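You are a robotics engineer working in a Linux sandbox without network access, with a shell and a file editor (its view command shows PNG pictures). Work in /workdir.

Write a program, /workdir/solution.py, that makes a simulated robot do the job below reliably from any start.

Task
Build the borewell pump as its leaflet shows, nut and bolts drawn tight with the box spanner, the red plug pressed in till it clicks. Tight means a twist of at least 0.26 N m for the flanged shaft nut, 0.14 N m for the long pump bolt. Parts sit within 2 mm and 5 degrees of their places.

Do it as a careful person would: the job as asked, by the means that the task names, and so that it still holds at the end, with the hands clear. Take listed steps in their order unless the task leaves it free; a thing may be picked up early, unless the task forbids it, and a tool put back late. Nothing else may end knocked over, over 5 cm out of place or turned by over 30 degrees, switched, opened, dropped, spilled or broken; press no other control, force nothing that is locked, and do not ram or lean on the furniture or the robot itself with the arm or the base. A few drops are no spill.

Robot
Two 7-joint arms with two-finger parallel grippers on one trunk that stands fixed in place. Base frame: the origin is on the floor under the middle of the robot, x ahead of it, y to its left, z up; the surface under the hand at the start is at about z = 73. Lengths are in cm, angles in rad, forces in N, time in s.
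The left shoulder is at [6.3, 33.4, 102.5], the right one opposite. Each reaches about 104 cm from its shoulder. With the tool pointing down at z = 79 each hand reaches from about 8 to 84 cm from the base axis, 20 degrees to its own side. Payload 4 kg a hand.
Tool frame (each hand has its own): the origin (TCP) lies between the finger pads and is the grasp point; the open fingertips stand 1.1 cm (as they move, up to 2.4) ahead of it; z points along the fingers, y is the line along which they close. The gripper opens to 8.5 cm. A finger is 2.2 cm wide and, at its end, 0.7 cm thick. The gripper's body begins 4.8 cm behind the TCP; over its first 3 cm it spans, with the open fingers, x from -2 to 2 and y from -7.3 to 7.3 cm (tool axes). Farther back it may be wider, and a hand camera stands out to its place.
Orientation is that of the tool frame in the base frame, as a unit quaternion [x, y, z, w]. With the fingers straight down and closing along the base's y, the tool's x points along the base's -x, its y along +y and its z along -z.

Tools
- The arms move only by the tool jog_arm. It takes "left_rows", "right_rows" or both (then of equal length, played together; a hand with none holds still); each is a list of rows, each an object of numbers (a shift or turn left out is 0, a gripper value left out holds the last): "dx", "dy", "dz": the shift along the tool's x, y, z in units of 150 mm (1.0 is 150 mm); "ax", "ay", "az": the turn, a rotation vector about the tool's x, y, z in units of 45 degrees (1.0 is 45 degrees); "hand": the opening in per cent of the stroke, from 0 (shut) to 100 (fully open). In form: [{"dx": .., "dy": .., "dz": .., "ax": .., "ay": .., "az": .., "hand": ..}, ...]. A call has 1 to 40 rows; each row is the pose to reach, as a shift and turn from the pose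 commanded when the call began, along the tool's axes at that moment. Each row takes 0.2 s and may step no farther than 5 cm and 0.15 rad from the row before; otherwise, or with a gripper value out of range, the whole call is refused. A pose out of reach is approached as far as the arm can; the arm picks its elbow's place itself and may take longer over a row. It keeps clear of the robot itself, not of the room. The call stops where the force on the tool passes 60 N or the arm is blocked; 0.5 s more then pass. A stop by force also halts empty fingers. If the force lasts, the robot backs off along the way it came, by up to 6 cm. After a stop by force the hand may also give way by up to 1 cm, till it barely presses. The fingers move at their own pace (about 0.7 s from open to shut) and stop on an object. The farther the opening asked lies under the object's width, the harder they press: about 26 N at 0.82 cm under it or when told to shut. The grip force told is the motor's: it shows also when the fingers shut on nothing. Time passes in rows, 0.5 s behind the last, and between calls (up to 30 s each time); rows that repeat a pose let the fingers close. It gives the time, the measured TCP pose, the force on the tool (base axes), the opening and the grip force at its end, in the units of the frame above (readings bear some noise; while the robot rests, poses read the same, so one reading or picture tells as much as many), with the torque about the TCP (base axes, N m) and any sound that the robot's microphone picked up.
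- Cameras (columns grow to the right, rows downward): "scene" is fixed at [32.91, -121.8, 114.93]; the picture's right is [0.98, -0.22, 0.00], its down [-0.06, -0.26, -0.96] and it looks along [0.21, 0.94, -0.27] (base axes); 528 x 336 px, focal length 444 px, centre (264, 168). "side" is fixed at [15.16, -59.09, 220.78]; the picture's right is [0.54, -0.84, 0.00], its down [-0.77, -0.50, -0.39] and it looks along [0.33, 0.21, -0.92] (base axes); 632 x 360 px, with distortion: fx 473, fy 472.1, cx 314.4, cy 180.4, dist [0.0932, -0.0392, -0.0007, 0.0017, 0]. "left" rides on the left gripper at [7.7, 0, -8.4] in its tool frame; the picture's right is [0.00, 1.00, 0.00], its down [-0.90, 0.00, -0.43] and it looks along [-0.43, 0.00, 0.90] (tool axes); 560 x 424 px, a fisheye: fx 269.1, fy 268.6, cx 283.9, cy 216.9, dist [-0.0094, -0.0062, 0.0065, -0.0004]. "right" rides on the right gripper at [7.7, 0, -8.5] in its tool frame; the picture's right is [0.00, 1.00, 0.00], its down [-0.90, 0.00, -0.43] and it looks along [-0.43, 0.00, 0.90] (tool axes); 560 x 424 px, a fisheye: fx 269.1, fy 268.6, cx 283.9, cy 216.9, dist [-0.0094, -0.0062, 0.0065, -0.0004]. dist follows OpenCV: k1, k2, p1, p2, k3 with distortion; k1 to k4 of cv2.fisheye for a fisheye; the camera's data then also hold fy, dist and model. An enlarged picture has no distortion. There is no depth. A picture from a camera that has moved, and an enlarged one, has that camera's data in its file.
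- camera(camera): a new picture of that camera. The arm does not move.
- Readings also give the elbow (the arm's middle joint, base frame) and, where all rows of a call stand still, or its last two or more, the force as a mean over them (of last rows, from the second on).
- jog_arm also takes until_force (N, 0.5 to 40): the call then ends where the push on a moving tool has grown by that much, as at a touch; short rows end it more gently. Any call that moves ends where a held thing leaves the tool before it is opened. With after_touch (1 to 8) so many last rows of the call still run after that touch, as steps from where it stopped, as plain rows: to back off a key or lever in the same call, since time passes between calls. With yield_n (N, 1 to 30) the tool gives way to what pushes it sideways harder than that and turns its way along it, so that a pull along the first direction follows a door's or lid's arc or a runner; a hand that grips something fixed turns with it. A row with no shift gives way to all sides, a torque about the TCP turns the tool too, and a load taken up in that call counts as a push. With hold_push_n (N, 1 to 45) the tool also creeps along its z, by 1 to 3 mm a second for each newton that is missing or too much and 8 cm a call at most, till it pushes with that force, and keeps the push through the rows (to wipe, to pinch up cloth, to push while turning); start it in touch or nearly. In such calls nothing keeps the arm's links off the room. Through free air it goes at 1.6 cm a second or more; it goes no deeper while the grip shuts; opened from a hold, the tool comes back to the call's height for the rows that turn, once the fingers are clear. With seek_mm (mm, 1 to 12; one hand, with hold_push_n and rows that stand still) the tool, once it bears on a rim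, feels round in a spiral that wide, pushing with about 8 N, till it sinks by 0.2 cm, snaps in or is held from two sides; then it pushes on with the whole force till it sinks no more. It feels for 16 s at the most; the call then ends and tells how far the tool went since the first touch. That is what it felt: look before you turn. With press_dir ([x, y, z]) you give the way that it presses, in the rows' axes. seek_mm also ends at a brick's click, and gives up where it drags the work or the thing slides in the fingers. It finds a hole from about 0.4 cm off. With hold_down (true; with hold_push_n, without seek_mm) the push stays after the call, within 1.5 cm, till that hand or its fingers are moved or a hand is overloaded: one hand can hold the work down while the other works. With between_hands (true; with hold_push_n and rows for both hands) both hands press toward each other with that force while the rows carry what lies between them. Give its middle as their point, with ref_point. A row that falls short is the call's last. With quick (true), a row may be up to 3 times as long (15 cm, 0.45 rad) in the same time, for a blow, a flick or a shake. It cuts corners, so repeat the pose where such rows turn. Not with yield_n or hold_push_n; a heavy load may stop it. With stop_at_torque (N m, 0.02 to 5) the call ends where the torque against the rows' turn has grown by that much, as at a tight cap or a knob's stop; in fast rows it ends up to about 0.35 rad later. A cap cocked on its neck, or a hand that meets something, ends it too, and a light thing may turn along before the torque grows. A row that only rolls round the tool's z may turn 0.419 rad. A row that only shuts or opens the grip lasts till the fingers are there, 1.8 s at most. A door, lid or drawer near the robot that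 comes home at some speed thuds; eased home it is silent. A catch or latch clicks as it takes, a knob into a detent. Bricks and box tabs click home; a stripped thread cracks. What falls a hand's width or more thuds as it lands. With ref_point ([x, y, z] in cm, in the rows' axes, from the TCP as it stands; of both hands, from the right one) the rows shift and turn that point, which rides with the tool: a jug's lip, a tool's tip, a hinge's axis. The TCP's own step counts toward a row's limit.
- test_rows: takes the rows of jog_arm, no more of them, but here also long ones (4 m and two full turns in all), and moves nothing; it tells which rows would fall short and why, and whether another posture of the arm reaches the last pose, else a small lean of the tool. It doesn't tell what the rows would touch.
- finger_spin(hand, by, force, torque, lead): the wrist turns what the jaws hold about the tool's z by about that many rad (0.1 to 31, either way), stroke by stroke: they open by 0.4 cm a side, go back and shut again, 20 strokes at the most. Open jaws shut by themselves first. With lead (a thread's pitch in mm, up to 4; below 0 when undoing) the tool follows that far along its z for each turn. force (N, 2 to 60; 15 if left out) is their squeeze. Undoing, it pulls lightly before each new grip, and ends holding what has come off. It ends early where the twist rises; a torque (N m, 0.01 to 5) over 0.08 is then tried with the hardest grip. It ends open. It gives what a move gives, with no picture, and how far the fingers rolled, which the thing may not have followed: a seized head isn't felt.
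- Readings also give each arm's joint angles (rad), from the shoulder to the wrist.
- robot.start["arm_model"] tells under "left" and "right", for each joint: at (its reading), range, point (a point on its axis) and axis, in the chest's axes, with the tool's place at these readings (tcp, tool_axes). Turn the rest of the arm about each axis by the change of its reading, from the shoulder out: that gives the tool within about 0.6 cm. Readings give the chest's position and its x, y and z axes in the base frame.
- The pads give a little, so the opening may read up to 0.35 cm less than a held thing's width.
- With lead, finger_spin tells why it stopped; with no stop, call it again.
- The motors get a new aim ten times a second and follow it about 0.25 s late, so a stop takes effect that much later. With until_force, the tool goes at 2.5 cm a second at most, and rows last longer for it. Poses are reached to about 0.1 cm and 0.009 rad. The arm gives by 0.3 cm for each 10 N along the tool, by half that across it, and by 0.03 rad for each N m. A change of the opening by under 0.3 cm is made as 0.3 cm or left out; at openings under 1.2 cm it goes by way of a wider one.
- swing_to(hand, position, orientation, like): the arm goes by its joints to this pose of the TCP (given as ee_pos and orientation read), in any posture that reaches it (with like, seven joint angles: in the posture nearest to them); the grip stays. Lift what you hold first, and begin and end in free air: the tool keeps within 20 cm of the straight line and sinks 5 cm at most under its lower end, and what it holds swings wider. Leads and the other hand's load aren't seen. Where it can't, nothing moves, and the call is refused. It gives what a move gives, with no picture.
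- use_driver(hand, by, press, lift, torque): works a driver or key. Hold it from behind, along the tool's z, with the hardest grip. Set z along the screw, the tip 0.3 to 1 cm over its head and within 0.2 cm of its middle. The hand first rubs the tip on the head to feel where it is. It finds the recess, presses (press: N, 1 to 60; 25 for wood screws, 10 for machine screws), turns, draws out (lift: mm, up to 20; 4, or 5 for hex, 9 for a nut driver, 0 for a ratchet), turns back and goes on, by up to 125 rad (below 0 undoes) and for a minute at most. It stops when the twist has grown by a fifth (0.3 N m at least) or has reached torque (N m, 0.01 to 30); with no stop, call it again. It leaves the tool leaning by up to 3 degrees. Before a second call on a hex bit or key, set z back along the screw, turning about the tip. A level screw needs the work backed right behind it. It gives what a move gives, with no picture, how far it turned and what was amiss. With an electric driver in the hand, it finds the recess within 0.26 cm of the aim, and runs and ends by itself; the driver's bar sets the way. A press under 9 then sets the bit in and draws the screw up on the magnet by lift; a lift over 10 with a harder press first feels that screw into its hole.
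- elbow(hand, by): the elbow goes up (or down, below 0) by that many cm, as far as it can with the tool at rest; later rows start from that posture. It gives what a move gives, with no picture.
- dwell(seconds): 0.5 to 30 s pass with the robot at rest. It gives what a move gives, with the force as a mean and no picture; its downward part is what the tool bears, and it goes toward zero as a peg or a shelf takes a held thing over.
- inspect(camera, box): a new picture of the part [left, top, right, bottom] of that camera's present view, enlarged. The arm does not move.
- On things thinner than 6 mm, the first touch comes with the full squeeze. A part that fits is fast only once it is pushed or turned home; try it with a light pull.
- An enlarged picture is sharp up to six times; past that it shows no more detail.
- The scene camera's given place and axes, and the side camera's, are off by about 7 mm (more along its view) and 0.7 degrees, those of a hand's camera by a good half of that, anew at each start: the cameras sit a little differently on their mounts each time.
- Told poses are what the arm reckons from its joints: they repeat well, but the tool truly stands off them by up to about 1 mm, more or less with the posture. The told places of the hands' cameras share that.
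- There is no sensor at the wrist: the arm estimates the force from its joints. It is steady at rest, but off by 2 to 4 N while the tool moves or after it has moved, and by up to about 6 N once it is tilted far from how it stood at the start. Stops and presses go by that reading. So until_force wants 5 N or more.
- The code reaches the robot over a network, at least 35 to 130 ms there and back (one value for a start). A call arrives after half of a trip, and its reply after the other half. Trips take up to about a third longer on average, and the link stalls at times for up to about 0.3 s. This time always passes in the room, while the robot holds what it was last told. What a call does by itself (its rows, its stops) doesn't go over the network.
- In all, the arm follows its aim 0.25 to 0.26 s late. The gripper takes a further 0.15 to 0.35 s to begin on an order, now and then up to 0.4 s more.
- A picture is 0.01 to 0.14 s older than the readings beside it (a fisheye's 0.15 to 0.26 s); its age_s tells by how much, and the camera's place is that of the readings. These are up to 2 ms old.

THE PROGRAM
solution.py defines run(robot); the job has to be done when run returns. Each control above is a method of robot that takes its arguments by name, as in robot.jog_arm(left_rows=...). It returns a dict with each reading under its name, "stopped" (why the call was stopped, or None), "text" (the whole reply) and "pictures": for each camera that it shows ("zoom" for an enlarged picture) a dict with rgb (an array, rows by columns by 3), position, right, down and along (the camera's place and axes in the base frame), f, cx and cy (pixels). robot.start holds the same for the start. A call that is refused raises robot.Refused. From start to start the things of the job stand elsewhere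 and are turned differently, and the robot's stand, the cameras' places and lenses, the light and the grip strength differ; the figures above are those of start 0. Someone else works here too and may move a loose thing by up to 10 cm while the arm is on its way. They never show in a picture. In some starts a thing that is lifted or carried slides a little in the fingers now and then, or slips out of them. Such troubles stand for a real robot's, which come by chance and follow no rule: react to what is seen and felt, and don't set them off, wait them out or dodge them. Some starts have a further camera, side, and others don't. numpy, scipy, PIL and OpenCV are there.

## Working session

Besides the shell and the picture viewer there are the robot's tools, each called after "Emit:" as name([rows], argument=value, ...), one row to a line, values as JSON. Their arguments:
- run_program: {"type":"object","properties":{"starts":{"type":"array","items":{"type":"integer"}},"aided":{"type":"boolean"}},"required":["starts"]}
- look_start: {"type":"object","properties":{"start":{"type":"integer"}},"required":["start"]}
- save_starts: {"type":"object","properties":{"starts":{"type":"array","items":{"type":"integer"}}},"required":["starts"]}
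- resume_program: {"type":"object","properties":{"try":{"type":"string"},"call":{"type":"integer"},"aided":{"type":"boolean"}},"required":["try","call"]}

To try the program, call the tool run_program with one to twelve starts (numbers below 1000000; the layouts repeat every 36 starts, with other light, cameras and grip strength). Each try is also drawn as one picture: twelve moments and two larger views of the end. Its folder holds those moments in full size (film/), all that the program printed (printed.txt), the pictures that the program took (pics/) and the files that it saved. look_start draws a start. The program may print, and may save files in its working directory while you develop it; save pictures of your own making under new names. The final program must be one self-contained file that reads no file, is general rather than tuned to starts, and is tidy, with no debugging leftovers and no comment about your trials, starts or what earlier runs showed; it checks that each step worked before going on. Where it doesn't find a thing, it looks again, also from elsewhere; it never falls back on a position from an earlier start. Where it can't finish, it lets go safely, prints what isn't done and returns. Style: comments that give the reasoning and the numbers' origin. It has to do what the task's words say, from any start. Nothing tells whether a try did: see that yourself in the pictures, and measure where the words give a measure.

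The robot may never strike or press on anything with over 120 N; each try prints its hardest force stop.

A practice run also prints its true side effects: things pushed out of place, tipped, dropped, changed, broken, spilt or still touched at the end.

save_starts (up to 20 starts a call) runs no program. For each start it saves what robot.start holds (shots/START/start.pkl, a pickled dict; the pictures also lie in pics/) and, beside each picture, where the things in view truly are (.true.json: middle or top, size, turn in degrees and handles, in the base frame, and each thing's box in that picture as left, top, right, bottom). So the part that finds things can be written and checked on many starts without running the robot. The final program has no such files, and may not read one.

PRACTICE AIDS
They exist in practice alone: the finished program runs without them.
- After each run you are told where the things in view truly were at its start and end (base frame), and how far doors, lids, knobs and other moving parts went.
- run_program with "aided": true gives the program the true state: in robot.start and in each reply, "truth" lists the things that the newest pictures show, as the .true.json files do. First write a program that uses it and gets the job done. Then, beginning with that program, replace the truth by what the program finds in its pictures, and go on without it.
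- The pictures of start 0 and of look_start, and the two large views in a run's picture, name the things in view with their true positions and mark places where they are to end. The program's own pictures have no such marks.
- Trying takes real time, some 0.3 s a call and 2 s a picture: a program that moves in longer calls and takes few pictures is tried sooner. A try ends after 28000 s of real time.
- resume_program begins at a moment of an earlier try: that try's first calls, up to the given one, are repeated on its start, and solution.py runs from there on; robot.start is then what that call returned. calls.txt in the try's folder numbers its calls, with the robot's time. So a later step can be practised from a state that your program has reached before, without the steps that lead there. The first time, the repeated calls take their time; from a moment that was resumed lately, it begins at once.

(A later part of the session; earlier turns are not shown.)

```bash
cd /workdir && ls && wc -l src/*.py && cat mk.sh && cat dbg.py && cat ex4.py
```

```text
arm.py
dbg.py
dev.py
ex1.py
ex2.py
ex3.py
ex4.py
ex5.py
ex6.py
fix3.npy
lg.sh
lib0.py
m1.py
m2.py
mk.sh
ov.py
pics
pre1.py
rect.py
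rs.sh
runs
sheet.py
shots
solution.py
src
src_old
src_old2
src_old3
start0
t1.py
t2.py
t3.py
t4.py
v
  103 src/a_head.py
  320 src/b_vision.py
  149 src/c_shapes.py
  135 src/d_hand.py
   36 src/e_calib.py
   95 src/f_survey.py
   56 src/g_room.py
  140 src/h_arm.py
  246 src/i_fitter.py
  242 src/j_build.py
 1522 total
#!/bin/bash
cd /workdir; cat src/*.py "$@" > solution.py; python3 -c "import ast;ast.parse(open('solution.py').read())" && wc -l solution.py


# ======================= development only
import pickle as _pk, time as _time, io as _io, base64 as _b64, zlib as _zl, sys as _sys, traceback as _tb
np.set_printoptions(precision=3, suppress=True, linewidth=200, legacy='1.25')
import builtins as _bi
_LOG=open('log.txt','w',buffering=1)
say=_bi.print
def print(*a,**k): _bi.print(*a,file=_LOG)
_N={'call':0,'pic':0,'t':0}
def dump(view,name):
    d={k:v for k,v in view.__dict__.items() if k not in('soft','fields','screen')}
    for k in ('told','cam','tool'): d[k]=None if d[k] is None else (d[k].p,d[k].R)
    _pk.dump(d,open(name+'.pkl','wb'))
class _Spy:
    def __init__(s,r): s._r=r; s.start=r.start; s.Refused=r.Refused
    def __getattr__(s,n):
        f=getattr(s._r,n)
        def g(**k):
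            _N['call']+=1; rep=f(**k); _N['t']=rep.get('time_s',_N['t'])
            if n in('finger_spin','use_driver') or rep.get('stopped') or 'stopped in row' in rep['text'] or 'seek_mm' in k or any(w in rep['text'] for w in('heard',)):
                print('  #%d t%.0f %s'%(_N['call'],_N['t'],n),{a:b for a,b in k.items() if 'rows' not in a},'|',' '.join(l for l in rep['text'].split('\n') if not l.startswith(('left_','right_','chest','time_s','right joints','left joints'))),'F',rep.get('right_force'),'T',rep.get('right_wrist_torque'),'w',rep.get('right_gripper_width'))
            return rep
        return g
_KINDS={k:v for k,v in list(globals().items()) if isinstance(v,Kind)}
def _name(shape): return next((k for k,v in _KINDS.items() if v.shape is shape),'SPANNER' if shape is TUBE else 'HOLE' if shape is HOLSTER else 'EYE' if shape is EYE else 'pump')
_look=Hand.look
def _look2(s,*a,**k):
    v=_look(s,*a,**k); v.n=_N['call']; dump(v,'v%04d'%v.n); return v
Hand.look=_look2
_locate=locate
def locate(view,shape,guesses,*a,**k):
    f=_locate(view,shape,guesses,*a,**k); g=guesses[len(guesses)//2]; who=_sys._getframe(1).f_code.co_name
    if who not in('calibrate','measure_load'): _show(view,shape,f,g,who)
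    return f
_refine=refine
def refine(views,shape,*a,**k):
    f=_refine(views,shape,*a,**k); fr=_sys._getframe(1)
    if fr.f_code.co_name=='measure_load':
        me=fr.f_locals['self']
        for v in views: _show(v,shape,f,me.hand.pose@me.hand.load.pose,'held' if v is views[0] else None)
    return f
def _show(view,shape,f,g,who):
    if 1:
        d=f.pose.beyond(g)/np.repeat([1,DEG],3)
        if who: print('  #%d %s %s %.2f'%(view.n,who,_name(shape),f.score),'d',d.round(2),'sd',None if f.cov is None else (np.sqrt(np.diag(f.cov))/np.repeat([1,DEG],3)).round(2))
        _pk.dump((_name(shape),f.pose.p,f.pose.R,g.p,g.R),open('f%04d_%s.pkl'%(view.n,_name(shape)),'wb'))
        if not hasattr(view,'im'): view.im=view.rgb.copy()
        for u,v in view.project(f.pose(view.edge_points(shape,f.pose)[0])):
            cv2.circle(view.im,(int(u*8),int(v*8)),6,(0,255,0) if _name(shape)!='pump' else (0,255,255),-1,cv2.LINE_AA,3)
        cv2.imwrite('o%04d.jpg'%view.n,view.im[...,::-1])
_CL={k:v for k,v in list(globals().items()) if isinstance(v,type) and k in('Pose','Thing','Shape','Room','Hand','Arm','View','Fitter','Builder')}
def _enc(x):
    if isinstance(x,Kind): return ('K',next(k for k,v in _KINDS.items() if v is x))
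    if type(x).__name__ in _CL: return ('O',type(x).__name__,{k:_enc(v) for k,v in x.__dict__.items() if k not in('robot','reply','rgb','soft','fields') and not(k=='room' and isinstance(x,Hand))})
    if isinstance(x,list): return [_enc(v) for v in x]
    if isinstance(x,dict): return ('D',[(_enc(k),_enc(v)) for k,v in x.items()])
    return ('V',x)
def _dec(x):
    if isinstance(x,list): return [_dec(v) for v in x]
    if x[0]=='K': return _KINDS[x[1]]
    if x[0]=='V': return x[1]
    if x[0]=='D': return {_dec(k):_dec(v) for k,v in x[1]}
    c=_CL.get('Builder' if x[1]=='Fitter' and 'Builder' in _CL else x[1]); o=c.__new__(c); o.__dict__.update({k:_dec(v) for k,v in x[2].items()}); return o
def mark(f,name):
    print('== %s at call %d t %.0f'%(name,_N['call'],_N['t']))
    open('ck%d.txt'%_N['call'],'w').write(_b64.b64encode(_zl.compress(_pk.dumps((_N['call'],_enc(f))))).decode())
def restore(robot,text,call=None):
    _N['call'],e=_pk.loads(_zl.decompress(_b64.b64decode(text))); _N['call']=call or _N['call']; f=_dec(e); f.robot=f.hand.robot=robot; f.pump.__dict__.setdefault('lumps',[]); f.hand.__class__=Arm; f.hand.room=f.room; f.left=Arm(robot,'left',f.room); f.hand.__dict__.setdefault('load',None)
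    old=f.hand.pose; f.hand.read(robot.dwell(seconds=0.5)); f.hand.pose=f.hand.measured; print('resumed, off by',f.hand.pose.beyond(old)); return f
def guarded(fn):
    def run(robot):
        try: fn(_Spy(robot))
        except Exception as e:
            print(_tb.format_exc()); say('EXC',repr(e)[:200])
    return run

@guarded
def run(robot):
    f=Builder(robot); f.start(); f.build(f.steps()); say('DONE')
```

```bash
cd /workdir && cat src/a_head.py src/b_vision.py
```

```text
"""Builds the borewell pump of the leaflet."""
import itertools
import math

import cv2
import numpy as np
from scipy.optimize import least_squares
from scipy.spatial.transform import Rotation

UP = np.array([0.0, 0.0, 1.0])
DEG = math.pi / 180


class Trouble(Exception):
    """A step cannot be done; the text says why."""


class Slipped(Trouble):
    """What the fingers held has left them."""


# ---------------------------------------------------------------- poses

def spin(vector):
    return Rotation.from_rotvec(vector).as_matrix()


def about_z(angle):
    return spin(UP * angle)


def wrap(angle, period=2 * math.pi):
    return (angle + period / 2) % period - period / 2


def unit(v):
    return v / (np.linalg.norm(v, axis=-1, keepdims=True) + 1e-12)


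def level(heading):
    return np.array([math.cos(heading), math.sin(heading), 0.0])


def swing_onto(a, b):
    """The least turn that takes the unit vector a to b."""
    axis = np.cross(a, b)
    if np.linalg.norm(axis) < 1e-9:
        axis = np.cross(a, [0.6, 0.8, 0.0])
    return spin(unit(axis) * math.atan2(np.linalg.norm(np.cross(a, b)), a @ b))


class Pose:
    """A place p and axes R (columns). a @ b chains poses; a(points) maps points out of a."""

    def __init__(self, p, R=None):
        self.p = np.array(p, float)
        self.R = np.eye(3) if R is None else np.array(R, float)

    def __matmul__(self, other):
        return Pose(self.p + self.R @ other.p, self.R @ other.R)

    def __call__(self, points):
        return np.asarray(points, float) @ self.R.T + self.p

    def inv(self):
        return Pose(-self.R.T @ self.p, self.R.T)

    def moved(self, shift):
        return Pose(self.p + shift, self.R)

    def nudged(self, by):
        """Shifted by by[:3] and turned on the spot by the rotation vector by[3:]."""
        return Pose(self.p + by[:3], spin(by[3:]) @ self.R)

    def beyond(self, other):
        """The shift and turn that nudge the other pose onto this one."""
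        return np.r_[self.p - other.p, Rotation.from_matrix(self.R @ other.R.T).as_rotvec()]

    def turned(self, R, pivot):
        return Pose(pivot + R @ (self.p - pivot), R @ self.R)

    @property
    def yaw(self):
        return math.atan2(self.R[1, 0], self.R[0, 0])

    @property
    def tilt(self):
        return math.acos(np.clip(self.R[2, 2], -1, 1))


def hand_axes(heading, lean):
    """Tool axes with the camera's side toward `heading` and the fingers leaning that way."""
    out = level(heading)
    x = out * math.cos(lean) + UP * math.sin(lean)
    z = out * math.sin(lean) - UP * math.cos(lean)
    return np.column_stack([x, np.cross(z, x), z])


def fingertip(opening):
    """How far the fingertips stand ahead of the TCP: they swing on links 5.7 cm long, from
    1.1 cm when open to 2.4 cm when shut."""
    return math.sqrt(5.715 ** 2 - (min(opening, 8.5) / 2 - 0.56) ** 2) - 3.26


# ---------------------------------------------------------------- fitting shapes to pictures

DARK = 25  # Grey levels added before colours are compared by ratio, to drown the grain of dark areas.
FAINT = 0.035  # A relative colour step of this size is as likely grain or wood as a part's edge.


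class Shape:
    """The edges of a thing in its own frame, and the solids that hide them from a camera."""

    def __init__(self, gap=0.12):
        self.gap = gap
        # Per edge point: its place, the edge's direction, and a place just off the surface.
        self.pts, self.tan, self.off = np.zeros((3, 0, 3))
        self.solids, self.boxes, self.walls, self.lumps = [], [], [], []

    def add(self, pts, tan, out):
        self.pts, self.tan = np.vstack([self.pts, pts]), np.vstack([self.tan, tan])
        self.off = np.vstack([self.off, pts + 0.035 * out])
        return self

    def ring(self, r, z, at=(0, 0), out=(1, 1)):
        a = np.linspace(0, 2 * math.pi, int(np.clip(6.3 * r / self.gap, 20, 90)), endpoint=False)
        radial = np.c_[np.cos(a), np.sin(a), 0 * a]
        return self.add(np.r_[at, z] + r * radial, np.cross(UP, radial), out[0] * radial + out[1] * UP)

    def line(self, a, b, out):
        n = int(np.clip(np.linalg.norm(np.subtract(b, a)) / self.gap, 4, 30))
        pts = a + np.outer(np.arange(1, n + 1) / (n + 1), np.subtract(b, a))
        return self.add(pts, np.tile(unit(np.subtract(b, a)), (n, 1)), np.array(out))

    def loop(self, corners, out=(1, 1)):
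        """A level polygon, its corners given counter-clockwise."""
        for a, b in zip(corners, np.roll(corners, -1, axis=0)):
            self.line(a, b, out[0] * np.cross(unit(b - a), UP) + out[1] * UP)
        return self

    def hexagon(self, flats, z, at=(0, 0), phase=0.0, out=(1, 1)):
        return self.loop(hex_corners(flats, z, at, phase), out)

    def solid(self, profile, at=(0, 0)):
        """A turned body from its (radius, height) outline, rastered at 0.1 mm."""
        outline = np.array([corner[:2] for corner in profile], float)
        low = outline[:, 1].min() - 0.01
        cells = np.round((outline - [0, low]) * 100).astype(np.int32)
        grid = np.zeros((cells[:, 1].max() + 2, cells[:, 0].max() + 2), np.uint8)
        self.solids.append((cv2.fillPoly(grid, [cells], 1) > 0, low, at))
        return self

    def turned(self, profile, at=(0, 0)):
        """A turned body, outlined counter-clockwise. Each corner gives a ring (bar those with a
        third entry, which hardly show), and each outer wall a silhouette."""
        outline = np.array([corner[:2] for corner in profile], float)
        sides = unit(outline - np.roll(outline, 1, axis=0))
        for i, (r, z) in enumerate(outline):
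            run = sides[i] + sides[(i + 1) % len(sides)]
            if r > 0 and len(profile[i]) == 2:
                self.ring(r, z, at, (run[1], -run[0]))
            if r == outline[i - 1, 0] > 0 and z - outline[i - 1, 1] > 0.45:
                self.walls.append((r, outline[i - 1, 1], z, at))
        return self.solid(profile, at)

    def screen(self, low, high):
        """A box that only hides edges."""
        self.boxes.append((np.array(low), np.array(high)))
        return self

    def block(self, low, high):
        """A box, by the edges of its top."""
        (x0, y0, _), (x1, y1, z) = low, high
        return self.screen(low, high).loop(np.array([(x0, y0, z), (x1, y0, z), (x1, y1, z), (x0, y1, z)]))

    def lump(self, middle, half, bevel):
        """A box with bevelled edges, of which only the outline shows."""
        signs = np.stack(np.meshgrid(*[(-1, 1)] * 3), -1).reshape(-1, 1, 3)
        self.lumps.append((middle + signs * (np.array(half) - bevel * (1 - np.eye(3)))).reshape(-1, 3))
        return self.screen(np.subtract(middle, half) + bevel / 2 + 0.02, np.add(middle, half) - bevel / 2 - 0.02)

    def stacked(self, other, z):
        """Adds another shape, raised by z."""
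        up = z * UP
        self.pts, self.off = np.vstack([self.pts, other.pts + up]), np.vstack([self.off, other.off + up])
        self.tan = np.vstack([self.tan, other.tan])
        self.solids += [(grid, low + z, at) for grid, low, at in other.solids]
        self.walls += [(r, z0 + z, z1 + z, at) for r, z0, z1, at in other.walls]
        return self

    def edges(self, eye):
        """The edge points and their directions that can be seen from `eye` (own frame)."""
        pts, tan, off = [self.pts], [self.tan], [self.off]
        for r, z0, z1, at in self.walls:
            out = eye[:2] - at
            if np.linalg.norm(out) > 1.5 * r:
                z = np.linspace(z0, z1, int(np.clip((z1 - z0) / self.gap, 4, 60)))[1:-1]
                for side in (-1, 1):
                    radial = level(math.atan2(out[1], out[0]) + side * math.acos(r / np.linalg.norm(out)))
                    pts.append(np.r_[at, 0] + r * radial + np.outer(z, UP))
                    tan.append(np.tile(UP, (len(z), 1)))
                    off.append(pts[-1] + 0.035 * radial)
        for corners in self.lumps:
            rays = (corners - eye) @ swing_onto(UP, unit(corners.mean(0) - eye))
            rim = corners[cv2.convexHull(np.float32(rays[:, :2] / rays[:, 2:]), returnPoints=False).ravel()]
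            for a, b in zip(rim, np.roll(rim, 1, axis=0)):
                pts.append(np.linspace(a, b, int(np.linalg.norm(b - a) / self.gap) + 2)[1:-1])
                tan.append(np.tile(unit(b - a), (len(pts[-1]), 1)))
                off.append(pts[-1])
        seen = ~self.hides(np.vstack(off), eye)
        return np.vstack(pts)[seen], np.vstack(tan)[seen]

    def hides(self, pts, eye):
        steps = np.r_[np.arange(0.05, 2.5, 0.07), np.arange(2.5, 15, 0.25)].astype(np.float32)
        x, y, z = (pts.T.astype(np.float32)[..., None]
                   + unit(eye - pts).T.astype(np.float32)[..., None] * steps)
        hidden = np.zeros(len(pts), bool)
        for grid, low, at in self.solids:
            col = np.minimum(np.hypot(x - at[0], y - at[1]) * 100 + 0.5, grid.shape[1] - 1)
            row = np.clip((z - low) * 100 + 0.5, 0, grid.shape[0] - 1)
            hidden |= grid[row.astype(np.int32), col.astype(np.int32)].any(1)
        for low, high in self.boxes:
            hidden |= crosses_box(pts, eye, low, high)
        return hidden


def hex_corners(flats, z, at=(0, 0), phase=0.0):
    a = phase + np.arange(6) * math.pi / 3
    r = flats / math.sqrt(3)
    return np.c_[at[0] + r * np.cos(a), at[1] + r * np.sin(a), z + 0 * a]


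def crosses_box(pts, eye, low, high):
    d = eye - pts
    d = np.where(np.abs(d) < 1e-9, 1e-9, d)
    a, b = (low - pts) / d, (high - pts) / d
    return np.maximum(np.minimum(a, b).max(1), 0) < np.minimum(np.maximum(a, b).min(1), 1)


def gripper_boxes(opening):
    """Boxes in the tool frame round the pads, their links and the body, which block the view."""
    h, tip = opening / 2, fingertip(opening)
    boxes = [((-2, -7.5, -15), (2, 7.5, -4.7))]
    for half, y0, y1, z0, z1 in ((1.17, h - 0.05, h + 1.4, tip - 3.9, tip + 0.07),
                                 (2.0, min(h, 0.5 * h + 0.3), h + 3.4, -4.8, tip - 3.7)):
        boxes += [((-half, y0, z0), (half, y1, z1)), ((-half, -y1, z0), (half, -y0, z1))]
    return np.array(boxes, float)


class View:
    """One picture of a hand camera. `fix` is how the camera truly sits against its told pose."""

    def __init__(self, picture, fix=None, tool=None, opening=8.5):
        self.rgb = np.asarray(picture['rgb'])
        axes = np.column_stack([picture['right'], picture['down'], picture['along']])
        self.told = Pose(picture['position'], Rotation.from_matrix(axes).as_matrix())
        self.cam = self.told if fix is None else self.told @ fix
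        self.f = np.array([picture['f'], picture.get('fy', picture['f'])], float)
        # The told centre counts from the corner of the first pixel, arrays from its middle.
        self.centre = np.array([picture['cx'], picture['cy']], float) - 0.5
        self.dist = picture['dist'] if picture.get('model') == 'fisheye' else None
        self.tool, self.opening, self.screen = tool, opening, None  # A screen is a shape and pose in the way.
        self.size = np.array(self.rgb.shape[1::-1])
        self.soft, self.fields = {}, {}

    def project(self, pts, cam=None):
        x = (cam or self.cam).inv()(pts)
        if self.dist is None:
            return x[..., :2] / np.maximum(x[..., 2:], 0.1) * self.f + self.centre
        r = np.hypot(x[..., 0], x[..., 1]) + 1e-9
        t = np.arctan2(r, x[..., 2])
        t = t * (1 + sum(k * t ** (2 * i + 2) for i, k in enumerate(self.dist)))
        return x[..., :2] * (t / r)[..., None] * self.f + self.centre

    def scale(self, point):
        """Pixels per cm at a point."""
        d = self.cam.inv()(point)
        return self.f[0] / max(d[2] if self.dist is None else np.linalg.norm(d), 1.0)

    def shows(self, pts):
        uv = self.project(pts)
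        seen = ((uv > 4) & (uv < self.size - 5)).all(1)
        if self.tool is not None:
            back = self.tool.inv()
            for low, high in gripper_boxes(self.opening):
                seen &= ~crosses_box(back(pts), back(self.cam.p), low, high)
        if self.screen is not None:
            shape, pose = self.screen
            seen &= ~shape.hides(pose.inv()(pts), pose.inv()(self.cam.p))
        return seen

    def smooth(self, blur):
        if blur not in self.soft:
            self.soft[blur] = cv2.GaussianBlur(self.rgb.astype(np.float32), (0, 0), blur) + DARK
        return self.soft[blur]

    def edge_points(self, shape, pose):
        pts, tan = shape.edges(pose.inv()(self.cam.p))
        seen = self.shows(pose(pts))
        return pts[seen], tan[seen]

    def normals(self, pose, pts, tan):
        uv = self.project(pose(pts))
        along = unit(self.project(pose(pts + 0.01 * tan)) - uv)
        return uv, np.c_[-along[:, 1], along[:, 0]]

    def slopes(self, pose, pts):
        """How the pixels of a thing's points move as its pose is nudged (points x 2 x 6)."""
        world = pose(pts)
        shift = np.stack([self.project(world + 0.01 * e) - self.project(world) for e in np.eye(3)], -1) * 100
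        return np.dstack([shift, np.cross((world - pose.p)[:, None], shift)])

    def contrast(self, uv, normal, offsets, blur):
        """The colour step across each model edge at the given offsets from it, as a share of
        the brightness there, so that an edge counts the same in dim and in bright light."""
        along = np.c_[normal[:, 1], -normal[:, 0]]
        sides = []
        for side in (-0.6 * blur, 0.6 * blur):
            at = uv[:, None] + normal[:, None] * (offsets + side)[:, None]
            sides.append(sum(cv2.remap(self.smooth(blur), np.float32(at + along[:, None] * slide * blur),
                                       None, cv2.INTER_LINEAR, borderMode=cv2.BORDER_REPLICATE)
                             for slide in (-1.5, 0, 1.5)))
        return np.linalg.norm((sides[1] - sides[0]) / sides[0].mean(1, keepdims=True), axis=2)

    def match(self, uv, normal, reach, blur):
        """For each model edge point the offset to the likeliest picture edge, and its weight."""
        step = max(0.5, reach / 10)
        offsets = np.arange(-round(reach / step) - 1, round(reach / step) + 2) * step
        c = self.contrast(uv, normal, offsets, blur)
        a, b, d = c[:, :-2], c[:, 1:-1], c[:, 2:]
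        firm = b ** 2 / (b ** 2 + FAINT ** 2)
        merit = ((b >= a) & (b > d)) * firm * b ** 0.3 * np.exp(-(offsets[1:-1] / reach) ** 2 * 1.5)
        pick = np.arange(len(uv)), merit.argmax(1)
        between = 0.5 * (a - d)[pick] / np.minimum((a - 2 * b + d)[pick], -1e-9)
        return offsets[1:-1][pick[1]] + np.clip(between, -0.5, 0.5) * step, firm[pick] * (merit[pick] > 0)


def edge_field(image, blur):
    """Per pixel a complex number: its size (0 to 1) tells how sure an edge is there, its angle is
    twice that of the edge's normal. A strong edge counts little more than a clear one."""
    gx, gy = (cv2.Sobel(np.log(image), cv2.CV_32F, *d) * (0.15 * blur) for d in ((1, 0), (0, 1)))
    size = np.sqrt((gx * gx + gy * gy).sum(2)) + 1e-9
    return ((gx + 1j * gy) ** 2).sum(2) / size / (size + 3 * FAINT)


def slide(view, shape, pose, span, spread):
    """Slides the shape's outline over the picture by up to `span` cm, in the two ways that its
    leeway makes likeliest; gives the best score and pose."""
    pts, tan = view.edge_points(shape, pose)
    if len(pts) < 15:
        return 0.0, pose
    keep = np.linspace(0, len(pts) - 1, min(len(pts), 260)).astype(int)
    uv, normal = view.normals(pose, pts[keep], tan[keep])
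    slopes = view.slopes(pose, pts[keep]) @ spread
    ways = np.linalg.pinv(slopes.mean(0))
    ways /= np.linalg.norm(slopes @ ways, axis=1).max(0)  # Each moves the fastest point by one pixel.
    scale = view.scale(pose(pts.mean(0)))
    step = max(1.0, 0.035 * scale, span * scale / 30)
    blur = max(1.0, round(1.6 * step) / 2)
    if blur not in view.fields:
        view.fields[blur] = np.pad(edge_field(view.smooth(blur), blur), 1)
    n = int(span * scale / step) + 1
    grid = np.stack(np.meshgrid(*[np.arange(-n, n + 1) * step] * 2)).reshape(2, -1)
    u, v = np.clip(np.rint(uv[..., None] + slopes @ ways @ grid + 1).astype(np.int32), 0,
                   view.size[:, None] + 1).swapaxes(0, 1)
    agree = (view.fields[blur][v, u] * ((normal @ [1, -1j]) ** 2)[:, None]).real
    score = np.maximum(agree, -0.1).mean(0)
    return score.max(), pose.nudged(spread @ ways @ grid[:, score.argmax()])


class Fit:
    """A fitted pose. `score` is the share of the model's visible edges that the picture shows;
    `cov` is the covariance of its shift and turn in the base axes."""

    def __init__(self, pose, score=0.0, cov=None):
        self.pose, self.score, self.cov = pose, score, cov


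def leeway(shift, turn, axes=np.eye(3), pivot=(0, 0, 0)):
    """How far a pose may be off, in cm along and degrees about the given axes, as a 6 x 6 root
    of its covariance. 0 holds that freedom fast. It turns about a point `pivot` away from it."""
    spread = np.kron(np.eye(2), axes) * np.r_[np.ones(3) * shift, np.ones(3) * turn * DEG]
    spread[:3, 3:] = np.cross(pivot, spread[3:, 3:].T).T
    return spread


def refine(views, shape, pose, spread, start=0.08):
    """Draws the shape's edges onto those of the pictures by weighted Gauss-Newton steps.
    `start` is the distance in cm from which edges are first drawn in."""
    total = np.zeros(6)
    for stage, reach_cm in enumerate((start, start * 0.7, 0.045, 0.03, 0.02, 0.02)):
        if stage % 2 == 0:
            seen = [view.edge_points(shape, pose) for view in views]
        rows, misses, weights, gates = [], [], [], []
        for view, (pts, tan) in zip(views, seen):
            if len(pts) < 15:
                continue
            reach = max(1.6, reach_cm * view.scale(pose(pts.mean(0))))
            uv, normal = view.normals(pose, pts, tan)
            miss, weight = view.match(uv, normal, reach, max(1.0, round(reach / 2.5) / 2))
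            rows.append((normal[..., None] * view.slopes(pose, pts)).sum(1))
            misses.append(miss)
            weights.append(weight)
            gates.append(np.full(len(pts), reach / 2.5))
        if not rows:
            return Fit(pose)
        J, miss, weight, gate = np.vstack(rows) @ spread, *map(np.concatenate, (misses, weights, gates))
        step = np.zeros(6)
        for _ in range(4):
            # Neighbouring points err together, so about ten count as one reading.
            w = weight / (1 + ((miss - J @ step) / gate) ** 2) / gate ** 2 / 10
            information = J.T @ (J * w[:, None]) + np.eye(6)
            step = np.linalg.solve(information, J.T @ (w * miss) - total)
        total += step
        pose = pose.nudged(spread @ step)
    score = (weight * np.exp(-((miss - J @ step) / (1.6 * gate)) ** 2)).mean()
    return Fit(pose, float(score), spread @ np.linalg.solve(information, spread.T))


def locate(view, shape, guesses, span, spread, keep=2):
    """The best fit near any of the guessed poses, each searched `span` cm around."""
    found = sorted((slide(view, shape, pose, span, spread) for pose in guesses), key=lambda pair: -pair[0])
    return max((refine([view], shape, pose, spread) for _, pose in found[:keep]), key=lambda fit: fit.score)
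```

```bash
cd /workdir && cat src/c_shapes.py src/d_hand.py
```

```text
# ---------------------------------------------------------------- the things
# Outlines are (radius, height) in cm from each thing's own underside, measured on the parts.

SOCKET = [(2.4, 0.48), (2.68, 0.48), (2.77, 0), (2.9, 0)]
LUG = 4.0  # The bolts stand this far from the pump's axis.
SHANK = 15.8  # A bolt's length under its flange.
STUD = 14.69  # The height of the shaft's threaded end.


def spigot(z):
    """The rim of a casing part whose shoulder is at z; the next part's socket goes over it."""
    return [(2.9, z), (2.645, z), (2.645, z + 0.33), (2.524, z + 0.45), (2.4, z + 0.45)]


def base_shape():
    shape = Shape(0.2).block((-4.59, -6.6, 0), (4.59, 6.6, 0.55))
    for corner in ((3.5, 5.5), (-3.5, 5.5), (-3.5, -5.5), (3.5, -5.5)):
        shape.hexagon(1.04, 1.0, corner)
    shape.turned([(0, 0.55), (2.9, 0.55, 0)] + spigot(4.5) + [(2.4, 4.2, 0), (0, 4.2)])
    for y in (-LUG, LUG):
        shape.turned([(0.31, 2.7, 0), (0.895, 2.7), (0.895, 4.1), (0.67, 4.1), (0.31, 3.75)], (0, y))
    shape.solid([(0, 3.9), (0.55, 3.9), (0.55, 13.3), (0.28, 13.7), (0.28, 14.6), (0.17, STUD), (0, STUD)])
    for corner in hex_corners(1.11, 5.0):
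        shape.line(corner, corner + 8 * UP, unit(corner * [1, 1, 0]))
    shape.gap = 0.06
    return shape.hexagon(1.11, 13.3).ring(0.2, STUD)


HEAD_LUG = [(0.325, 0.5), (0.745, 0.5), (0.745, 2.6), (0.477, 2.6), (0.325, 2.44)]


def head_shape():
    shape = Shape().turned(SOCKET + [(2.9, 2.35), (2.65, 2.6), (1.64, 2.6), (1.64, 4.2), (1.4, 4.2),
                                     (1.3, 4.09), (1.3, 2.24), (2.4, 2.24, 0)])
    for y in (-LUG, LUG):
        shape.turned(HEAD_LUG, (0, y))
    return shape


def tube_shape():
    return Shape(0.1).turned([(0.5, 0, 0), (0.835, 0), (0.835, 2.2), (0.59, 2.2), (0.59, 7.8, 0), (0.5, 7.8, 0)])


def bolt_shape():
    shape = Shape(0.06).turned([(0, 0), (0.28, 0, 0), (0.28, SHANK, 0), (0.64, SHANK), (0.64, SHANK + 0.08, 0),
                                (0.5, SHANK + 0.13, 0), (0.45, 16.55, 0), (0, 16.55)])
    for corner in hex_corners(1.0, SHANK + 0.25):
        shape.line(corner, corner + 0.5 * UP, unit(corner * [1, 1, 0]))
    shape.hexagon(1.0, 16.55).hexagon(0.91, 16.6)
    shape.gap = 0.02  # Both ends of the bright thread get much weight, or one may be taken for the other.
    shape.ring(0.3, 0.06, out=(1, 0)).ring(0.3, 1.8, out=(1, 0))
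    shape.gap = 0.25
    return shape


def rack_shape():
    shape = Shape(0.25).block((-2.2, -8, 0), (2.2, 8, 4.4))
    for y, r in ((-4.6, 0.93), (1.7, 0.38), (6.2, 0.38)):
        shape.ring(r, 4.41, (0, y), (-1, 1))
    return shape


def leaflet_shape():
    """The leaflet's board: its foot runs along y, and it leans back toward x at 60 degrees."""
    shape = Shape(1.0)
    left, right, up = np.array([-1.5, 21.3, 0.05]), np.array([-1.5, -21.3, 0.05]), np.array([15, 0, 26])
    return shape.line(left, right, UP).line(left, left + up, UP).line(right, right + up, UP)


def outline(bulk, grown=0.0):
    """Points round a bulk's foot, counter-clockwise."""
    a = (np.arange(32) + 0.5) * math.pi / 16
    out = np.c_[np.cos(a), np.sin(a), 0 * a]
    return np.sign(out) * [bulk[0], bulk[1], 0] + out * (bulk[2] + grown)


def outside(points, bulk):
    """How far points lie outside of a bulk as seen from above, in its own frame."""
    beyond = np.abs(points[..., :2]) - bulk[:2]
    return np.linalg.norm(np.maximum(beyond, 0), axis=-1) + np.minimum(beyond.max(-1), 0) - bulk[2]


class Thing:
    """One thing on the table. `loose` ones are still to be fitted, and others may move them."""

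    def __init__(self, kind, pose, loose=False):
        self.kind, self.pose, self.loose = kind, pose, loose

    @property
    def blocks(self):
        return [(self.pose @ Pose([*at, 0]), bulk) for at, bulk in self.kind.blocks]


class Kind:
    """One sort of thing.
    bulk: the room that it takes, a box of half sizes x and y grown by a radius, and its height.
    colour: log(red / green), log(blue / green) and log(green), each less the table's; taken so,
    they stay the same in any light. `face` is the height at which most of that colour shows.
    period: the turn in degrees after which it looks the same (0 if it is round).
    grip: the width across which the fingers take it, and the height that their tips keep.
    more: further bulks that rise from it, each with its place."""

    def __init__(self, name, shape, bulk, colour, face, period=0, grip=(0, 0), more=()):
        self.name, self.shape, self.bulk, self.colour, self.face = name, shape, bulk, colour, face
        self.period, self.radius, self.height = period * DEG, bulk[2], bulk[3]
        self.width, self.floor = grip
        self.opening = self.width + 1.6
        self.blocks = [((0, 0), bulk), *more]


BROWN, STEEL = (0.24, -0.08, -0.55), (-0.13, 0.2, 0.0)
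BASE = Kind('base', base_shape(), (4.6, 6.6, 0, 0.55), (0.51, 0.04, -0.75), 0.55, 180,
            more=[((0, 0), (0, LUG, 0.9, 4.1)), ((0, 0), (0, 0, 2.9, 4.95)), ((0, 0), (0, 0, 0.64, STUD))])
RACK = Kind('rack', rack_shape(), (2.2, 8, 0, 4.4), BROWN, 3.5, 180)
TRAY = Kind('tray', Shape(0.25).block((-1.57, -4.5, 0), (1.57, 4.5, 0.6)), (1.57, 4.5, 0, 0.6), BROWN, 0.6, 180)
LEAFLET = Kind('leaflet', leaflet_shape(), (1.5, 21.3, 0, 2.6), (-0.14, 0.17, 0.5), 2.6, 90,
               more=[((8 + z * 0.29, 0), (10 - z * 0.29, 21.3, 0, z + 2)) for z in range(0, 26, 2)])
# In the hand the spanner is measured by its tube alone: its rounded handle would spoil the fit.
TUBE = tube_shape().screen((-3.3, -0.9, 7.7), (3.3, 0.9, 9.6))
HOLSTER = Shape(0.06).ring(0.93, 4.0, out=(-1, 1))  # The mouth of the hole that it stands in.
SPANNER = Kind('spanner', tube_shape().lump((0, 0, 8.7), (3.2, 0.8, 0.9), 0.4),
               (3.2, 0.8, 0, 9.6), (0.08, -0.68, 0.2), 8.9, 180, (1.6, 6.8))
WASHER = Kind('washer', Shape().turned([(0.69, 0), (1.5, 0), (1.5, 0.4), (0.756, 0.4, 0), (0.69, 0.32)]),
              (0, 0, 1.5, 0.4), (0.62, 0, -0.45), 0.4, 0, (3.0, -0.6))
IMPELLER = Kind('impeller',
                Shape().turned([(0.6, 0, 0), (1.3, 0), (1.3, 0.5), (2.25, 0.5), (2.25, 1.2), (0.9, 1.2),
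                                (0.9, 2.0), (0.6, 2.0, 0)]).hexagon(1.16, 2.0, out=(-1, 1)),
                (0, 0, 2.25, 2.0), (-0.14, 0.22, -0.85), 1.0, 60, (4.5, 0.12))
BOWL = Kind('bowl', Shape().turned(SOCKET + spigot(2.0)).turned([(1, 1.49), (2.11, 1.49), (2.11, 1.6), (1, 1.6)]),
            (0, 0, 2.9, 2.45), (-0.09, 0.055, 0.28), 1.5, 0, (5.8, 0.25))
SLEEVE = Kind('sleeve', Shape().turned([(0.72, 0), (0.945, 0), (0.945, 1.2), (0.748, 1.2), (0.668, 1.1)]),
              (0, 0, 0.945, 1.2), BROWN, 0.7, 0, (1.89, 0.12))
NUT = Kind('nut', Shape(0.06).turned([(0.31, 0), (0.95, 0), (0.95, 0.11), (0.875, 0.23), (0.5, 0.23, 0),
                                      (0.5, 1.0, 0), (0.31, 1.0)]).hexagon(1.0, 1.0),
           (0, 0, 0.95, 1.0), STEEL, 0.3, 60, (1.0, 0.33))
VALVE = Kind('valve body', Shape().turned(SOCKET + spigot(3.4) + [(2.4, 3.3, 0), (1.48, 3.3), (1.35, 3.17),
                                                                  (1.35, 2.8), (2.4, 2.8, 0)]),
             (0, 0, 2.9, 3.85), STEEL, 2.4, 0, (5.8, 0.9))
POPPET = Kind('poppet',
              Shape().turned([(0, 0), (1.135, 0), (1.29, 0.15), (1.29, 0.6), (1.9, 0.6), (1.9, 0.8), (1.805, 0.8),
                              (1.805, 0.94), (1.65, 1.1), (0.64, 1.1), (0.64, 2.48), (0.54, 2.6), (0, 2.6)]),
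              (0, 0, 1.9, 2.6), (-0.54, 0.69, -0.57), 1.0, 0, (1.28, 1.25))
HEAD = Kind('head', head_shape(), (0, 1.85, 2.9, 4.2), (0.12, -0.2, -0.35), 1.8, 180, (3.28, 2.75))
EYE = Shape(0.04).turned(HEAD_LUG)
PLUG = Kind('plug', Shape().turned([(0, 0), (1.25, 0), (1.25, 0.65), (1.8, 0.65), (1.8, 1.6), (1.65, 1.75), (0, 1.75)]),
            (0, 0, 1.8, 1.75), (0.88, 0.16, -0.55), 1.3, 0, (3.6, 0.25))
BOLT = Kind('bolt', bolt_shape(), (0, 0, 0.64, 16.6), STEEL, 16.6, 60, (1.28, SHANK - 0.75))


# ---------------------------------------------------------------- one arm

UPPER_ARM, FOREARM, WRIST = 42.07, 31.43, 30.95  # Link lengths of the arm model; the last ends at the TCP.
STROKE = 8.5
PLUMB = 25.5 * DEG  # With the fingers leaning this much, the hand's camera looks straight down.


class Hand:
    """An arm with its gripper and camera. `pose` is where the tool was last sent or seen: rows
    are reckoned from it, so that the noise of the readings stays out of the moves."""

    def __init__(self, robot, side):
        self.robot, self.side = robot, side
        self.read(robot.start)
        self.pose = self.measured
        self.lens = View(robot.start['pictures'][side])
        self.mounts = [self.measured.inv() @ self.lens.told]
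        self.fix = Pose([0, 0, 0])
        chest = Pose(robot.start['chest position'], np.transpose(robot.start['chest axes']))
        self.shoulder = chest(robot.start['arm_model'][side]['point'][1])
        self.inward = -np.sign(self.shoulder[1])  # Headings grow toward the other arm by this sign.

    def read(self, reply):
        def own(key):
            return np.array(reply[f'{self.side}_{key}'], float)
        self.reply = reply
        self.measured = Pose(own('ee_pos'), Rotation.from_quat(own('orientation')).as_matrix())
        self.force, self.torque, self.joints = own('force'), own('wrist_torque'), own('joint angles')
        self.width = float(own('gripper_width'))
        return reply

    def said(self, words):
        return words in self.reply['text']

    @property
    def mount(self):
        """The camera's told pose in the tool frame, as a mean over all pictures so far."""
        first = self.mounts[0]
        return first.nudged(np.median([mount.beyond(first) for mount in self.mounts], axis=0))

    def bearing(self, point):
        return math.atan2(point[1] - self.shoulder[1], point[0] - self.shoulder[0])

    def heading(self, pose):
        """The way that the camera's side faces, within half a turn of straight out from the
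        shoulder; the wrist's dead zone lies at that half turn."""
        out = self.bearing(pose.p)
        return out + wrap(math.atan2(pose.R[0, 1], -pose.R[1, 1]) - out)

    def bend(self, pose):
        """How far the wrist bends at this pose with the elbow up; None if it is out of reach."""
        span = pose.p - WRIST * pose.R[:, 2] - self.shoulder
        d = np.linalg.norm(span)
        if not 27 < d < UPPER_ARM + FOREARM - 0.9:  # Near full stretch the arm gets inexact.
            return None
        along = (UPPER_ARM ** 2 - FOREARM ** 2 + d * d) / (2 * d)
        elbow = span * along / d + math.sqrt(UPPER_ARM ** 2 - along ** 2) * unit(UP - span * span[2] / d ** 2)
        bend = math.acos(np.clip(unit(span - elbow) @ pose.R[:, 2], -1, 1))
        return bend if bend < 1.95 else None  # The joint ends at 2.04 rad.

    def glide(self, start, goal, step, turn=0.13):
        """Poses from start to goal, at most `step` cm and `turn` rad apart."""
        swivel = self.heading(goal) - self.heading(start)
        rest = Rotation.from_matrix(start.R.T @ about_z(-swivel) @ goal.R).as_rotvec()
        n = max(1, math.ceil(max(np.linalg.norm(goal.p - start.p) / step,
                                 (abs(swivel) + np.linalg.norm(rest)) / turn)))
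        return [Pose(start.p + t * (goal.p - start.p), about_z(t * swivel) @ start.R @ spin(t * rest))
                for t in np.arange(1, n + 1) / n]

    def rows(self, poses, opening=None):
        rows = []
        for pose in poses:
            by = (self.pose.inv() @ pose).beyond(Pose([0, 0, 0])) / np.repeat([15, 45 * DEG], 3)
            rows.append(dict(zip(('dx', 'dy', 'dz', 'ax', 'ay', 'az'), by.tolist())))
            if opening is not None:
                rows[-1]['hand'] = float(np.clip(100 * opening / STROKE, 0, 100))
        return {self.side + '_rows': rows}

    def follow(self, poses, opening=None, **options):
        """Plays the poses as rows; False if the arm was stopped or fell short."""
        for i in range(0, len(poses), 40):
            reply = self.read(self.robot.jog_arm(**self.rows(poses[i:i + 40], opening), **options))
            self.pose = poses[i:i + 40][-1]
            off = self.measured.beyond(self.pose)
            halted = reply['stopped'] or self.said('stopped in row')
            if halted or np.linalg.norm(off[:3]) > 0.6 or np.linalg.norm(off[3:]) > 0.04 or 'hold_push_n' in options:
                if not halted and 'hold_push_n' not in options: print('   OFF', off, self.joints, reply['text'].split('\n')[:2], reply['text'].split('\n')[-2:])
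                self.pose = self.measured
                return False
        return True

    def move(self, goal, step=2.0, **options):
        return self.follow(self.glide(self.pose, goal, step), **options)

    def shift(self, by, step=1.0, **options):
        return self.move(self.pose.moved(by), step, **options)

    def grip(self, opening):
        self.follow([self.pose], opening)
        return self.width

    def swing(self, goal):
        """Goes by the joints into the elbow-up posture, in which the wrist is far from its limits."""
        like = [-self.bearing(goal.p), 0.3, 0, 1.8, 0, 0.8, 0]
        self.read(self.robot.swing_to(hand=self.side, position=goal.p.tolist(), like=like,
                                      orientation=Rotation.from_matrix(goal.R).as_quat().tolist()))
        self.pose = self.measured

    def aimed(self, eye, heading, lean=PLUMB):
        """The tool pose that puts the camera at `eye`."""
        R = hand_axes(heading, lean)
        return Pose(eye - R @ self.mount.p, R)

    def look(self, points=None, radius=0.0):
        """A picture; if points are given, enlarged to show `radius` cm around each."""
        # Pictures lag by up to 0.26 s, so the arm has to have been at rest for that long.
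        self.read(self.robot.dwell(seconds=0.5))
        if points is None:
            picture = self.robot.camera(camera=self.side)['pictures'][self.side]
        else:
            camera = self.pose @ self.mount @ self.fix
            size, points = self.lens.size, np.atleast_2d(points)
            at = self.lens.project(points, camera)
            around = self.lens.f[0] * radius / np.maximum(np.linalg.norm(points - camera.p, axis=1), radius)[:, None]
            low, high = (at - around).min(0), (at + around).max(0)
            half = int(np.clip((high - low).max() / 2, 40, size[1] // 2))
            u, v = np.clip((low + high) / 2, half, size - half).astype(int).tolist()
            reply = self.robot.inspect(camera=self.side, box=[u - half, v - half, u + half, v + half])
            picture = reply['pictures']['zoom']
        view = View(picture, self.fix, opening=self.width)
        self.mounts.append(self.measured.inv() @ view.told)
        self.pose = view.tool = view.told @ self.mount.inv()
        return view
```

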